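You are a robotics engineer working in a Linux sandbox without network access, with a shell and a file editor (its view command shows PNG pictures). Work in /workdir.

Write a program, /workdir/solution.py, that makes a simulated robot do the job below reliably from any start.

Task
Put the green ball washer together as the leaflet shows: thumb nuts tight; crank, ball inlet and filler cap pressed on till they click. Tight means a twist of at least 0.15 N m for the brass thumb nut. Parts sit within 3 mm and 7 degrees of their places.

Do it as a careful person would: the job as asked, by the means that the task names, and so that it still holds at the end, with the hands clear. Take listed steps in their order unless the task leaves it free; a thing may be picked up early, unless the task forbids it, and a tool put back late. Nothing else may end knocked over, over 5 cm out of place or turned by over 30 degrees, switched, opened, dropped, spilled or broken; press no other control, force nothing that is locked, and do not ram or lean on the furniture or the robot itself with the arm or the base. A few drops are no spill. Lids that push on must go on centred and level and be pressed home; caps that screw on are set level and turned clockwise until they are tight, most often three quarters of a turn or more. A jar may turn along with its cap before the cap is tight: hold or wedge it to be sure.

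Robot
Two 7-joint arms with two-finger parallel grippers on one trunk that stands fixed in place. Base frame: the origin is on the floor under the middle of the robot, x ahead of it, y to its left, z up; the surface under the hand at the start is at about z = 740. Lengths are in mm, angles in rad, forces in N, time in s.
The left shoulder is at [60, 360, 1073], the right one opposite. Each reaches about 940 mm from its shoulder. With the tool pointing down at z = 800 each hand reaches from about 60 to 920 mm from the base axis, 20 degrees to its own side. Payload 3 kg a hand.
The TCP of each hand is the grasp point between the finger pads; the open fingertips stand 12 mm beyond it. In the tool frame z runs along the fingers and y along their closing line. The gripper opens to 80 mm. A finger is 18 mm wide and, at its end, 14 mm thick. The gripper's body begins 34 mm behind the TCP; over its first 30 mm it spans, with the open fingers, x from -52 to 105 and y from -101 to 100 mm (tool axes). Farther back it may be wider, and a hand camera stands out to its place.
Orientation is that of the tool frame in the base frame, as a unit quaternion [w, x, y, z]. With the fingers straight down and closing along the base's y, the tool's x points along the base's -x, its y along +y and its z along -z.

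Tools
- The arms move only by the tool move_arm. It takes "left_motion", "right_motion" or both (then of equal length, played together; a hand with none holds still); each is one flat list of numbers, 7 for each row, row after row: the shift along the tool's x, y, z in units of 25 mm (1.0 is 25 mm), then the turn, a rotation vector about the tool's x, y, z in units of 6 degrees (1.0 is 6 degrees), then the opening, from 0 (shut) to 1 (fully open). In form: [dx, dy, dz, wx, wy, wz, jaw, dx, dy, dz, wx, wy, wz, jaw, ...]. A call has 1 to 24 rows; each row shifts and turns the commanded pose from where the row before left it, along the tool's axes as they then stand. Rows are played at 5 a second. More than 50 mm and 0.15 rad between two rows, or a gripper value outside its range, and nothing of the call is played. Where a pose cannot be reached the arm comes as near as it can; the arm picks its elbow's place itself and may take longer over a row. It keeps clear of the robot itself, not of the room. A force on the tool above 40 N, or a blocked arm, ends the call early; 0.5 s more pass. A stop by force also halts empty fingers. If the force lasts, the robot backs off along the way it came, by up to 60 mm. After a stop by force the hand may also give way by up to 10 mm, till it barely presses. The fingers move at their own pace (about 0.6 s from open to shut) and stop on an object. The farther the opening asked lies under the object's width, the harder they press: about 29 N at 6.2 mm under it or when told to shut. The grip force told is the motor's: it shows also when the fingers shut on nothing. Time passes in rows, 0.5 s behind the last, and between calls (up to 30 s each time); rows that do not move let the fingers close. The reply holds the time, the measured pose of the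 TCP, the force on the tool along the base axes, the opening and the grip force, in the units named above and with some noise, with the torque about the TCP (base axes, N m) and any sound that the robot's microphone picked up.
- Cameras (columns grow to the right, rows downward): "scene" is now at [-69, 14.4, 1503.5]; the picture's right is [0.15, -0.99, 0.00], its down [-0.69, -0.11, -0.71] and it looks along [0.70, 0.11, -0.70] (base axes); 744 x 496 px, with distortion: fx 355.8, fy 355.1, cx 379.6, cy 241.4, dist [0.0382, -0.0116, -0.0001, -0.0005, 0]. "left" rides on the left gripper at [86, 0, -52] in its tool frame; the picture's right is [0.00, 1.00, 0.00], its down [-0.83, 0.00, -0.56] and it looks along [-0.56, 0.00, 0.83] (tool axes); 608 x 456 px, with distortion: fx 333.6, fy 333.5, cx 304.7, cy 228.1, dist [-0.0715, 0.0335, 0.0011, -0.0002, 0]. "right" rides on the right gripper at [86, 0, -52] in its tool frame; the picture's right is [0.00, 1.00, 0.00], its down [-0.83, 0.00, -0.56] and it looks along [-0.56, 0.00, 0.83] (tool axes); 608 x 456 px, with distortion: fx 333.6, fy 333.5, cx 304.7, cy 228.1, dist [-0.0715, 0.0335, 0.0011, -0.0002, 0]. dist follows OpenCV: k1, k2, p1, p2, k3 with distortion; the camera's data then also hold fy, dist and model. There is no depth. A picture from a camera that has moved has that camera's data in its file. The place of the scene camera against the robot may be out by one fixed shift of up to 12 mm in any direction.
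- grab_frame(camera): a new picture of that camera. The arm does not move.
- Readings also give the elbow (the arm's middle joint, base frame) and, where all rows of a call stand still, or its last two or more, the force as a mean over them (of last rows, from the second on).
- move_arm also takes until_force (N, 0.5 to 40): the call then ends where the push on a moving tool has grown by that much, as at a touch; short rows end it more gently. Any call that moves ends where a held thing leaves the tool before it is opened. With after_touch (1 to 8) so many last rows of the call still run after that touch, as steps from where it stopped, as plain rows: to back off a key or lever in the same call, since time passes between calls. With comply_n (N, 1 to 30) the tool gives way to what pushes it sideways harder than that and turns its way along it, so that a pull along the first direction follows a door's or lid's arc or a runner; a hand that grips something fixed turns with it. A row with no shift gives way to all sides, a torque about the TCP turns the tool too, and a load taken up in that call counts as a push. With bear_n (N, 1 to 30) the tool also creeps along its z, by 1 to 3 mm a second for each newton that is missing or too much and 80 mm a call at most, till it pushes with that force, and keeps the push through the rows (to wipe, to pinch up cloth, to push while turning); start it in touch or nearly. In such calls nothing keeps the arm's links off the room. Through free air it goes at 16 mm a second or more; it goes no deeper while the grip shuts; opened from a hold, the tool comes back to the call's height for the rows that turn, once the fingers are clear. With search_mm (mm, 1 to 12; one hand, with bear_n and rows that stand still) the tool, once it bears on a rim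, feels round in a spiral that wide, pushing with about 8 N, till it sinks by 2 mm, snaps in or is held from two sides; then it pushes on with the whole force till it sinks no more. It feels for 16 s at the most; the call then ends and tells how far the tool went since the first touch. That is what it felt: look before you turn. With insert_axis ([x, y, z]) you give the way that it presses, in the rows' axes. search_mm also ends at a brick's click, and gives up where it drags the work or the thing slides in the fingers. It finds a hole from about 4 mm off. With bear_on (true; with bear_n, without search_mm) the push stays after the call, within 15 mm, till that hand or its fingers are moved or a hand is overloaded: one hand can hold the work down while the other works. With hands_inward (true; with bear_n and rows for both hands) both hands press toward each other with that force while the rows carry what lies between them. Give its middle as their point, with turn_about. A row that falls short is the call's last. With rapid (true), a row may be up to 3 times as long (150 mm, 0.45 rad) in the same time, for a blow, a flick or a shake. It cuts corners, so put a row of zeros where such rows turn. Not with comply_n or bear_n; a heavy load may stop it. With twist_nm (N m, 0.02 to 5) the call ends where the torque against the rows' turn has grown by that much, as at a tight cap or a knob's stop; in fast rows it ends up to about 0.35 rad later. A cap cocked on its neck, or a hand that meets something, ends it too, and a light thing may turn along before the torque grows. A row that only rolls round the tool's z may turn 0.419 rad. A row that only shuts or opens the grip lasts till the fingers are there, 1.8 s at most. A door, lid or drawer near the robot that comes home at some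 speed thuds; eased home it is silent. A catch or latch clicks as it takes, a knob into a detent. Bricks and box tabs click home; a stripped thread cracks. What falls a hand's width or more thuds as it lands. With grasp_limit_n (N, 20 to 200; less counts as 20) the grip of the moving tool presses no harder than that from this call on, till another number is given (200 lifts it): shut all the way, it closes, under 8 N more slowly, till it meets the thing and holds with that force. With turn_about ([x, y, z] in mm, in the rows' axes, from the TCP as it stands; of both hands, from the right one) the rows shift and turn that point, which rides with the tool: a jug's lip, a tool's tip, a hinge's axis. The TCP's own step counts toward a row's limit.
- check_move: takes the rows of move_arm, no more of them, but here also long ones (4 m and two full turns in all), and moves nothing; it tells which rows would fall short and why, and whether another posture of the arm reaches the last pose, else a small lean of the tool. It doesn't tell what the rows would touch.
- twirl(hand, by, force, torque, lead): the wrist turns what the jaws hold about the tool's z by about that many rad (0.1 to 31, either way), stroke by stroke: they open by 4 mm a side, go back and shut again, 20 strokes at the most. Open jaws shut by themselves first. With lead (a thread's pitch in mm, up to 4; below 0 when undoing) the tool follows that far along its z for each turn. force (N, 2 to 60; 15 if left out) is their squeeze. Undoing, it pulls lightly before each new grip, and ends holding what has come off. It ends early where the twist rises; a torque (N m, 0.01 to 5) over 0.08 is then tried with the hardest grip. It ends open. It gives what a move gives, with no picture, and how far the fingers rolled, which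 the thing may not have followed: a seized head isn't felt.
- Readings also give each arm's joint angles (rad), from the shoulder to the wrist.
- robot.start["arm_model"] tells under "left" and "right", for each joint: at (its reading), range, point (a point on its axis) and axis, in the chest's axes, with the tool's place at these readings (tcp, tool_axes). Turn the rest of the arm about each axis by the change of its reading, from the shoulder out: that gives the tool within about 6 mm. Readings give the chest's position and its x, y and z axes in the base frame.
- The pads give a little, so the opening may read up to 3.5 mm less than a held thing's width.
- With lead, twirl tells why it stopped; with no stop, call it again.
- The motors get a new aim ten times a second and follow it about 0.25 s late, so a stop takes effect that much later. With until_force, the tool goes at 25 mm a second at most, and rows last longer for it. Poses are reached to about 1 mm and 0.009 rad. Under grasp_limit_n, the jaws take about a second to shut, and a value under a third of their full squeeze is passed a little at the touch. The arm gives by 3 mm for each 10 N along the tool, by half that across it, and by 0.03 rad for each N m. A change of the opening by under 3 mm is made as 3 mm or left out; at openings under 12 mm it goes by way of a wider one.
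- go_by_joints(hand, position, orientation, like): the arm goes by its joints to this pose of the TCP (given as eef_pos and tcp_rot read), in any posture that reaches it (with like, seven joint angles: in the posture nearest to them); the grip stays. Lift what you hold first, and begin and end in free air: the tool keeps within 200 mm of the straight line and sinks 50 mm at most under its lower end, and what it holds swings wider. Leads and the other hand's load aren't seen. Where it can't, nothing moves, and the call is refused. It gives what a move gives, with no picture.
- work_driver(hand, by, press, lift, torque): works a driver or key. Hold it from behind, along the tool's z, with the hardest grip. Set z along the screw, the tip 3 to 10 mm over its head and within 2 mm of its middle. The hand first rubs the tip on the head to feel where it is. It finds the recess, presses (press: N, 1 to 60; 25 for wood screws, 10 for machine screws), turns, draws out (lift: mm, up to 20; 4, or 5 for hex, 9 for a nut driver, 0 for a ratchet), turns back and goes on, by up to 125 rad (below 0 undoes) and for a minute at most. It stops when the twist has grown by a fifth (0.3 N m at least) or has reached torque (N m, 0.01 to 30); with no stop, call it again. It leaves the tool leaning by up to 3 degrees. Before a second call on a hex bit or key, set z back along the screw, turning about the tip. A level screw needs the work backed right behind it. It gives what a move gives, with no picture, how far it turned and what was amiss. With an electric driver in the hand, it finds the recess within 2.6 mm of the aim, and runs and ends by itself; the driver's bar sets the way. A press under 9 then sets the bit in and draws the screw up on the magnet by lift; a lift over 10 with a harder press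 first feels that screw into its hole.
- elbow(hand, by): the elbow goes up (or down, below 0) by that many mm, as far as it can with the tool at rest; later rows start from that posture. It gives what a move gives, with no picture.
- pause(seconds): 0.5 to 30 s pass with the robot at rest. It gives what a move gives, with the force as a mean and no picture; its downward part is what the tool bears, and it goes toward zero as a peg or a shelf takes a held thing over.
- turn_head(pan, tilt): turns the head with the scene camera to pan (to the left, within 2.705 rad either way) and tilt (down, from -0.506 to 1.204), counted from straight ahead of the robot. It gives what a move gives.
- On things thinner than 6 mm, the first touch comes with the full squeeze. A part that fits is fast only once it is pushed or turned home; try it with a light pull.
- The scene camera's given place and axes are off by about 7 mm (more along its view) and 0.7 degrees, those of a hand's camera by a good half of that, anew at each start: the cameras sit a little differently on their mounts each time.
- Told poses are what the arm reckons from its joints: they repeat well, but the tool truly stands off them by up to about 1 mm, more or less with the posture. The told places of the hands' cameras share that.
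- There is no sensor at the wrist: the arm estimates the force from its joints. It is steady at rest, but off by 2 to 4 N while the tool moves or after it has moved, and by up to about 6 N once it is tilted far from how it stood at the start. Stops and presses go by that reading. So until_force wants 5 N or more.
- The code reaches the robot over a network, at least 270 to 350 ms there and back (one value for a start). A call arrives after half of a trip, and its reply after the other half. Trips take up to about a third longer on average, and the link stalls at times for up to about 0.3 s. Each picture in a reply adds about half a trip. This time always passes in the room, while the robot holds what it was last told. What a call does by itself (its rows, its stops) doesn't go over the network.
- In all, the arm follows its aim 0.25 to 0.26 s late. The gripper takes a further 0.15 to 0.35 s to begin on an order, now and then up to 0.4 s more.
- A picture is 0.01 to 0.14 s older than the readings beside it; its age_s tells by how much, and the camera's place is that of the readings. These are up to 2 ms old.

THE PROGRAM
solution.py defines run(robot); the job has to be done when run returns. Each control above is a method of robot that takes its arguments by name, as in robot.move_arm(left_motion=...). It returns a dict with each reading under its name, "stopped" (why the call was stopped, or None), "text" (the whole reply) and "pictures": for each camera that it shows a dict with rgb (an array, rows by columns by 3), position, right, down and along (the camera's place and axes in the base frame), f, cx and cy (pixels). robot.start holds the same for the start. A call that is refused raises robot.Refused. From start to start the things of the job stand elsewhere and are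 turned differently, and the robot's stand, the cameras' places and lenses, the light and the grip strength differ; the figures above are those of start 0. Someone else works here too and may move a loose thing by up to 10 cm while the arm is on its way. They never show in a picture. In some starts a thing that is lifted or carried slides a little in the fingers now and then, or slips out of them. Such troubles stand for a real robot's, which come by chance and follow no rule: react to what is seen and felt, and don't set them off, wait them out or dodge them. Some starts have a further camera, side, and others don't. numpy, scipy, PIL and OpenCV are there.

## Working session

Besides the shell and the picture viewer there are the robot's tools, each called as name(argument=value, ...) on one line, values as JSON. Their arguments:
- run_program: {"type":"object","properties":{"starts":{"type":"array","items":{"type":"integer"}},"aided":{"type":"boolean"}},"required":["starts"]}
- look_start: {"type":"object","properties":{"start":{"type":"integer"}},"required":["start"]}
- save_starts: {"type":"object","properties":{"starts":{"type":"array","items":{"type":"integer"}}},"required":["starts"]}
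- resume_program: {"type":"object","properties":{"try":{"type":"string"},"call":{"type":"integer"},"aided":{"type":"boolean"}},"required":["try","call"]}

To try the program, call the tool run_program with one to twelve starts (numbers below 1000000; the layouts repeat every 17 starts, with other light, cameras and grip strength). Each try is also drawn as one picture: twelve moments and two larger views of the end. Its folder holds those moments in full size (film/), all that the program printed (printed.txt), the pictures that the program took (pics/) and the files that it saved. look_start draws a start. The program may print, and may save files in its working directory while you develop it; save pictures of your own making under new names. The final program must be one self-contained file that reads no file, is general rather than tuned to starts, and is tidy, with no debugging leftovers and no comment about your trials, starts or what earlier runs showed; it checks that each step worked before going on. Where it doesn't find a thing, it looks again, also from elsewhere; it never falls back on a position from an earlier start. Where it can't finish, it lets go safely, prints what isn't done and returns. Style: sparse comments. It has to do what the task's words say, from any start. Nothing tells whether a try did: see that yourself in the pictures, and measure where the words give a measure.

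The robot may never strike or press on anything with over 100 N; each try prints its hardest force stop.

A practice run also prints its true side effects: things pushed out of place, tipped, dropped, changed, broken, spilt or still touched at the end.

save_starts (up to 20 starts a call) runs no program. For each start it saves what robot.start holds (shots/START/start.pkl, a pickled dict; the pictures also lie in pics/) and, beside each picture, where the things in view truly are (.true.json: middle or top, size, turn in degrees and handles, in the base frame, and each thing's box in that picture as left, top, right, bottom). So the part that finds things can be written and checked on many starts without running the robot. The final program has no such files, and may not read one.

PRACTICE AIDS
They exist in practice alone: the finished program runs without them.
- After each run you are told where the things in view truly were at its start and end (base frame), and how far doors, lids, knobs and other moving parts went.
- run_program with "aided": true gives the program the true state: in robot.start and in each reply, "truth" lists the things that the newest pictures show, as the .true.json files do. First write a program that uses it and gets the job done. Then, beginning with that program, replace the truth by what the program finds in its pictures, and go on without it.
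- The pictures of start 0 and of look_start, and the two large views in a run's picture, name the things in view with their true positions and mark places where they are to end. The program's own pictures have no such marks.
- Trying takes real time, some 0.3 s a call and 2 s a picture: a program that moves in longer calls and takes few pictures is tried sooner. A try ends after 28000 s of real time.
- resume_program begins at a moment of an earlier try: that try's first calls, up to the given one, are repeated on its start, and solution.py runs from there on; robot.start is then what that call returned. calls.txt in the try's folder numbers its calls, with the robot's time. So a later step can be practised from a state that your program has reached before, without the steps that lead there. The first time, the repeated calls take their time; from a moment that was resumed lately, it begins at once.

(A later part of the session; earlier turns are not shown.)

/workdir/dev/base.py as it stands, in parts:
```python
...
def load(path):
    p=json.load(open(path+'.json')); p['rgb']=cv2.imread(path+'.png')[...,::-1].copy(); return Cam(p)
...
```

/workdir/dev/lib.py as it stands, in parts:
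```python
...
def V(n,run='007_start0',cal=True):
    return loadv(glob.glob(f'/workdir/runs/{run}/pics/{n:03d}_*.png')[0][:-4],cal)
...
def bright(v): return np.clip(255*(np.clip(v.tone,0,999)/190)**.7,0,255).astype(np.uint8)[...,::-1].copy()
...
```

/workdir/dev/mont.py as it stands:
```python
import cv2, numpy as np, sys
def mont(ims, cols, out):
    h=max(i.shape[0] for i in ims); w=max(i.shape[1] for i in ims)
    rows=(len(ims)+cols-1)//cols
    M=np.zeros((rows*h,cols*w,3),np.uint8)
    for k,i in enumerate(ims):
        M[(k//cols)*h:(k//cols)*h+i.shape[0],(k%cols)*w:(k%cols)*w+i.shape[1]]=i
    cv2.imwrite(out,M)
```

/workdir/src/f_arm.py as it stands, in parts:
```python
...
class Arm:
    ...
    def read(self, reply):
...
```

View /workdir/v/m_003.png

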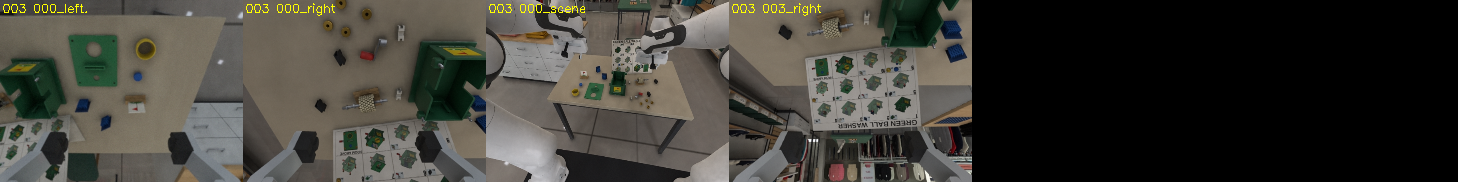

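View /workdir/v/m_004.png

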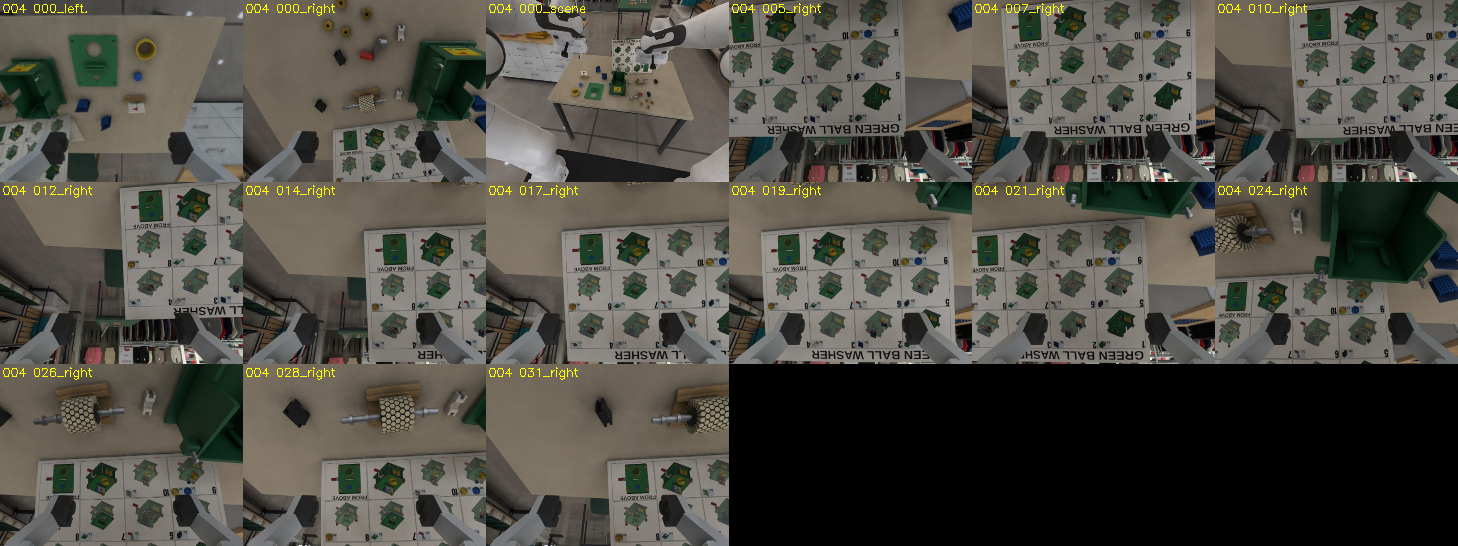

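View /workdir/v/m_005.png

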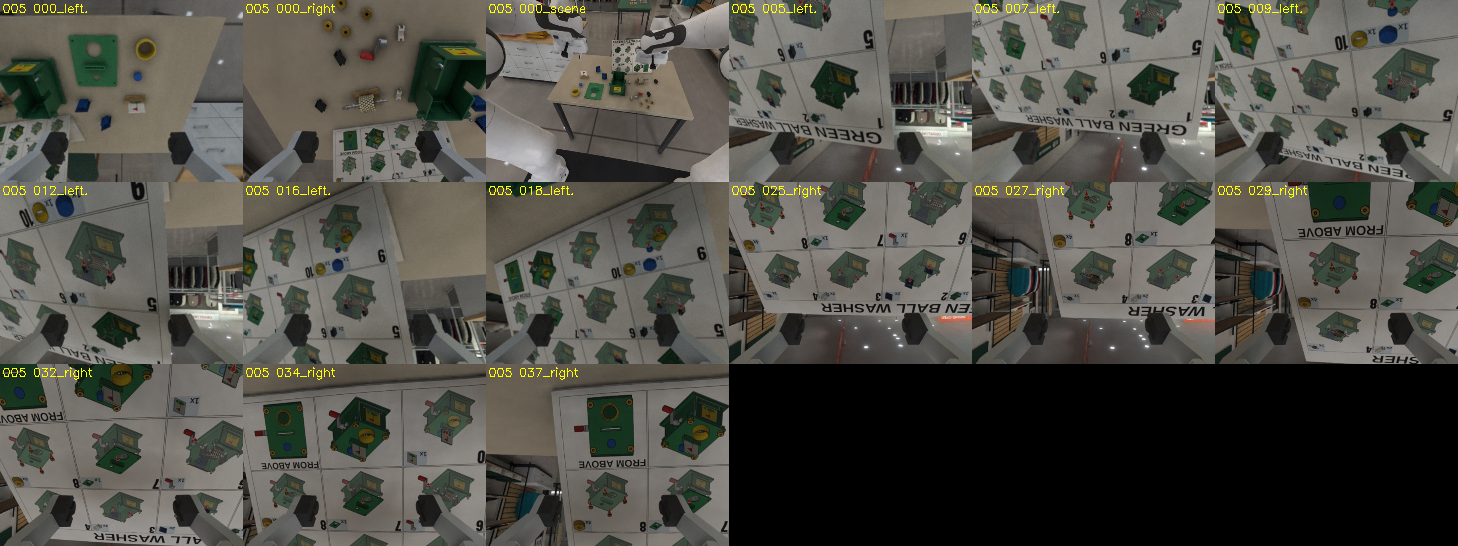

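```bash
cd /workdir; cat > /tmp/m.py <<'E'
exec(open('/workdir/dev/lib.py').read())
ims=[]
for n in (34,29,32,25):
    v=V(n,'005_start0',False); ims.append(cv2.resize(bright(v)[::-1,::-1],None,fx=1.4,fy=1.4,interpolation=cv2.INTER_CUBIC))
mont(ims,2,'/workdir/v/a.png')
E
python3 /tmp/m.py
```

```text
(no output)
```

View /workdir/v/a.png

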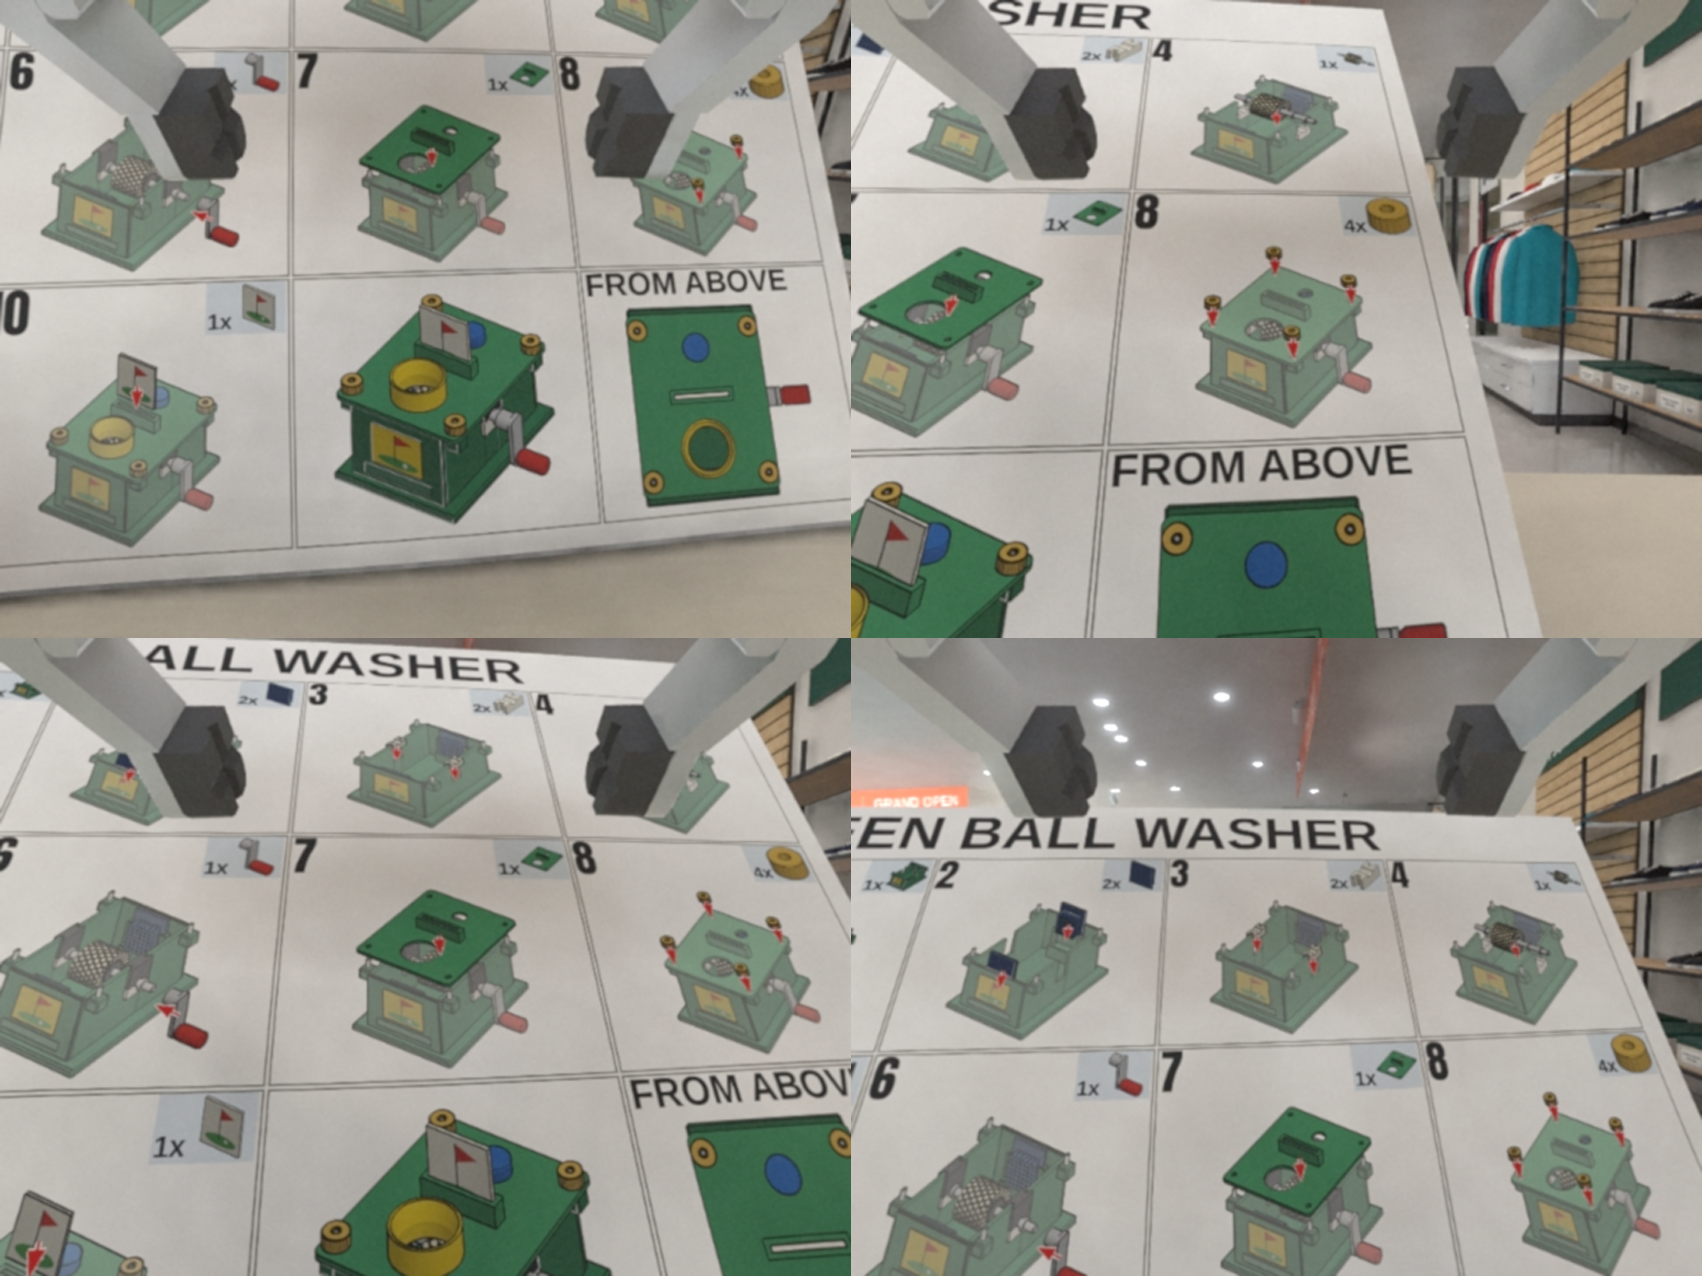

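```bash
cd /workdir; cat > /tmp/m.py <<'E'
import pickle,numpy as np
np.set_printoptions(suppress=True,precision=2,linewidth=200)
for st in range(17):
    s=pickle.load(open(f'shots/{st}/start.pkl','rb'))
    print(st,s['left_eef_pos'],s['left_tcp_rot'],s['right_eef_pos'],s['right_tcp_rot'],list(s['pictures']),s['head pan, tilt'],s['chest position'])
print(s.keys()); print(s['arm_model']['left']); print({k:v for k,v in s['pictures']['left'].items() if k!='rgb'})
E
python3 /tmp/m.py; sed -n 1,60p dev/motion.py
```

```text
0 [553.6, 343.2, 1109.6] [0.0, 0.0, 1.0, 0.0] [628.4, -160.8, 1032.2] [0.0, 0.0, 1.0, 0.0] ['scene', 'right', 'left'] [0.15, 0.778] [0.2, -0.1, 1073.0]
1 [583.9, 320.6, 1033.1] [0.0, 0.0, 1.0, 0.0] [619.1, -161.7, 1106.4] [0.0, 0.0, 1.0, 0.0] ['scene', 'right', 'left'] [0.024, 0.768] [-0.1, 0.1, 1073.0]
2 [579.0, 310.0, 1020.9] [0.0, 0.0, 1.0, 0.0] [581.4, -175.1, 1009.4] [0.0, 0.0, 1.0, 0.0] ['scene', 'right', 'left'] [0.157, 0.803] [0.2, -0.1, 1072.9]
3 [491.7, 231.7, 1061.9] [0.0, 0.002, 1.0, 0.0] [642.5, -219.5, 1052.2] [0.0, 0.0, 1.0, 0.0] ['scene', 'right', 'left'] [0.04, 0.773] [-0.0, -0.1, 1073.0]
4 [492.3, 296.2, 1090.8] [0.0, 0.0, 1.0, 0.0] [609.9, -166.1, 1035.9] [0.0, 0.0, 1.0, 0.0] ['scene', 'right', 'left'] [0.129, 0.801] [-0.1, -0.0, 1073.0]
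5 [533.1, 335.0, 1058.3] [0.0, 0.001, 1.0, 0.0] [585.3, -131.2, 1070.6] [0.0, 0.0, 1.0, 0.0] ['scene', 'right', 'left'] [-0.028, 0.791] [0.1, 0.0, 1072.9]
6 [551.6, 336.2, 1041.7] [0.001, 0.0, 1.0, 0.0] [488.9, -184.3, 1104.0] [0.0, 0.0, 1.0, 0.0] ['scene', 'right', 'left'] [-0.003, 0.777] [-0.0, -0.0, 1073.1]
7 [574.7, 332.4, 1063.6] [0.0, 0.0, 1.0, 0.0] [553.4, -109.9, 1013.0] [0.0, 0.0, 1.0, 0.0] ['scene', 'right', 'left'] [0.141, 0.791] [0.0, 0.1, 1073.0]
8 [534.5, 245.1, 1029.4] [0.0, 0.0, 1.0, 0.0] [510.1, -152.9, 1008.1] [-0.001, 0.0, 1.0, 0.0] ['scene', 'right', 'left'] [0.051, 0.768] [-0.0, -0.2, 1072.9]
9 [510.1, 294.6, 1038.3] [0.0, 0.0, 1.0, 0.0] [480.8, -66.1, 1008.3] [0.0, 0.0, 1.0, 0.0] ['scene', 'right', 'left'] [0.194, 0.771] [-0.3, 0.1, 1073.0]
10 [498.0, 319.3, 1074.2] [0.0, 0.0, 1.0, 0.0] [485.2, -175.1, 1093.2] [0.0, 0.0, 1.0, 0.0] ['scene', 'right', 'left'] [0.031, 0.773] [0.1, 0.0, 1072.9]
11 [615.0, 332.8, 1070.5] [0.0, 0.0, 1.0, 0.0] [637.7, -168.4, 1054.0] [0.0, 0.0, 1.0, -0.001] ['scene', 'right', 'left'] [0.11, 0.792] [0.0, 0.1, 1073.1]
12 [446.8, 314.7, 1091.5] [0.0, 0.0, 1.0, 0.0] [494.2, -155.5, 1090.1] [0.0, 0.0, 1.0, -0.001] ['scene', 'right', 'left'] [0.145, 0.761] [-0.0, 0.1, 1072.8]
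13 [495.1, 226.0, 1098.9] [0.0, 0.004, 1.0, 0.001] [573.0, -216.7, 1099.8] [0.0, 0.0, 1.0, 0.0] ['scene', 'right', 'left'] [0.093, 0.787] [-0.1, 0.1, 1073.3]
14 [517.2, 319.0, 1061.5] [-0.001, 0.0, 1.0, 0.0] [605.3, -131.3, 1077.4] [0.0, 0.0, 1.0, 0.0] ['scene', 'right', 'left'] [0.253, 0.785] [0.0, -0.1, 1073.0]
15 [446.7, 266.8, 1014.4] [0.0, 0.0, 1.0, 0.0] [553.9, -167.9, 1076.1] [0.001, 0.0, 1.0, 0.001] ['scene', 'right', 'left'] [0.01, 0.77] [-0.2, -0.1, 1073.1]
16 [565.9, 360.6, 1019.4] [0.0, 0.0, 1.0, 0.0] [531.9, -152.2, 1093.0] [0.0, 0.0, 1.0, 0.0] ['scene', 'right', 'left'] [0.08, 0.768] [0.0, 0.0, 1073.0]
dict_keys(['stopped', 'text', 't', 'left_eef_pos', 'left_tcp_rot', 'left_wrist_force', 'left_moment', 'left_opening', 'left_finger_force', 'left_joint angles', 'left_elbow', 'right_eef_pos', 'right_tcp_rot', 'right_wrist_force', 'right_moment', 'right_opening', 'right_finger_force', 'right_joint angles', 'right_elbow', 'chest position', 'chest axes', 'head pan, tilt', 'pictures', 'arm_model'])
{'at': [-0.02513, -0.06301, 0.02374, 2.28516, 0.00175, 0.91979, -0.00262], 'range': [[-2.86234, 2.86234], [-1.72788, 1.72788], [-2.86234, 2.86234], [0.10472, 3.03687], [-2.86234, 2.86234], [-0.57596, 3.12414], [-3.64774, 2.07694]], 'point': [[60.0, 360.0, 0.0], [60.0, 360.0, 0.0], [40.1, 359.5, 315.4], [122.4, 359.6, 320.6], [477.8, 360.4, 153.4], [477.8, 360.4, 153.4], [565.8, 360.7, 46.4]], 'axis': [[0.0, 0.0, -1.0], [-0.0252, 0.9997, 0.0], [0.063, 0.0016, -0.998], [-0.0015, 1.0, 0.0015], [-0.7953, -0.0021, 0.6062], [-0.0025, 1.0, 0.0002], [0.0003, -0.0002, 1.0]], 'slides': [False, False, False, False, False, False, False], 'tcp': [565.8, 360.7, -53.6], 'tool_axes': [[-1.0, 0.0, 0.0003], [0.0, 1.0, 0.0002], [-0.0003, 0.0002, -1.0]]}
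{'position': array([ 480.4,  361. , 1071.4]), 'right': array([-0.,  1.,  0.]), 'down': array([0.83, 0.  , 0.56]), 'along': array([ 0.56,  0.  , -0.83]), 'f': 333.6, 'cx': 304.7, 'cy': 228.1, 'fy': 333.5, 'dist': array([-0.07,  0.03,  0.  , -0.  ,  0.  ]), 'model': 'radial', 'age_s': 0.032}
class Arm:
    def __init__(s,robot,name):
        s.r=robot; s.n=name; s.last=robot.start
        s.p=np.array(robot.start[name+'_eef_pos'],float); s.R=q2R(robot.start[name+'_tcp_rot']); s.jaw=robot.start[name+'_opening']/80
        s.jaw=min(1,s.jaw)
    def rows(s,p,R,step=45,turn=0.14,jaw=None):
        p=np.array(p,float); rv=Rot.from_matrix(s.R.T@R).as_rotvec()
        n=max(1,int(np.ceil(max(np.linalg.norm(p-s.p)/step,np.linalg.norm(rv)/turn))))
        out=[]; Rc=s.R; d=(p-s.p)/n; dR=Rot.from_rotvec(rv/n).as_matrix()
        if jaw is not None: s.jaw=jaw
        for i in range(n):
            out.append(list(Rc.T@d/25)+list(rv/n/np.radians(6))+[s.jaw]); Rc=Rc@dR
        s.p=p; s.R=R
        return out
    def go(s,p,R=None,step=45,turn=0.14,jaw=None,**kw):
        rows=s.rows(p,s.R if R is None else R,step,turn,jaw)
        for i in range(0,len(rows),24):
            o=s.r.move_arm(**{s.n+'_motion':[float(x) for r in rows[i:i+24] for x in r]},**kw)
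        s.last=o
        e=np.array(o[s.n+'_eef_pos'])-s.p; er=Rot.from_matrix(q2R(o[s.n+'_tcp_rot'])@s.R.T).as_rotvec()
        print(s.n,'t',o['t'],'to',np.round(s.p,1),'err',np.round(e,1),np.round(er,3),'F',o[s.n+'_wrist_force'],'open',o[s.n+'_opening'],o['stopped'],list(o['pictures']),o[s.n+'_joint angles'])
        return o
    def look(s,target,dist,R):
        camR=R@np.array([[0,1,0],[-.8275,0,-.5615],[-.5615,0,.8275]]).T
        c=np.array(target,float)-camR[:,2]*dist
        return s.go(c-R@np.array([86,0,-52.]),R)
CAMR=np.array([[0,1,0],[-.8275,0,-.5615],[-.5615,0,.8275]]).T
def viewpose(T,az,el,d):
    R=Rz(np.radians(az))@Ry(-np.radians(56-el))@DOWN
    return np.array(T,float)-(R@CAMR)[:,2]*d-R@np.array([86,0,-52.]),R
def scan(robot,A,K,views,zsafe=930):
    for T,az,el,d in views:
        p,R=viewpose(T,az,el,d)
        q=np.array(A.last[A.n+'_joint angles'])
        up0=np.r_[A.p[:2],max(A.p[2],zsafe)]; up1=np.r_[p[:2],max(p[2],zsafe)]
        ok=True; rv=Rot.from_matrix(A.R.T@R).as_rotvec()
        for f in np.linspace(0.1,1,8):
            q,e=K.ik(up0+(up1-up0)*f,A.R@Rot.from_rotvec(rv*f).as_matrix(),q); ok&=e<1
        q,e=K.ik(p,R,q); ok&=e<1
        if not ok: print('skip',T,az,el,d); continue
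        rows=A.rows(up0,A.R)+A.rows(up1,R)+A.rows(p,R)
        for i in range(0,len(rows),24):
            o=robot.move_arm(**{A.n+'_motion':[float(x) for r in rows[i:i+24] for x in r]})
        A.last=o
        e=np.array(o[A.n+'_eef_pos'])-A.p
        if np.linalg.norm(e)>3 or o['stopped']:
            print('off',e,o['stopped']); A.p=A.p+e; A.R=q2R(o[A.n+'_tcp_rot'])
        robot.pause(seconds=0.5)
        robot.grab_frame(camera=A.n); print('view',T,az,el,d)
```

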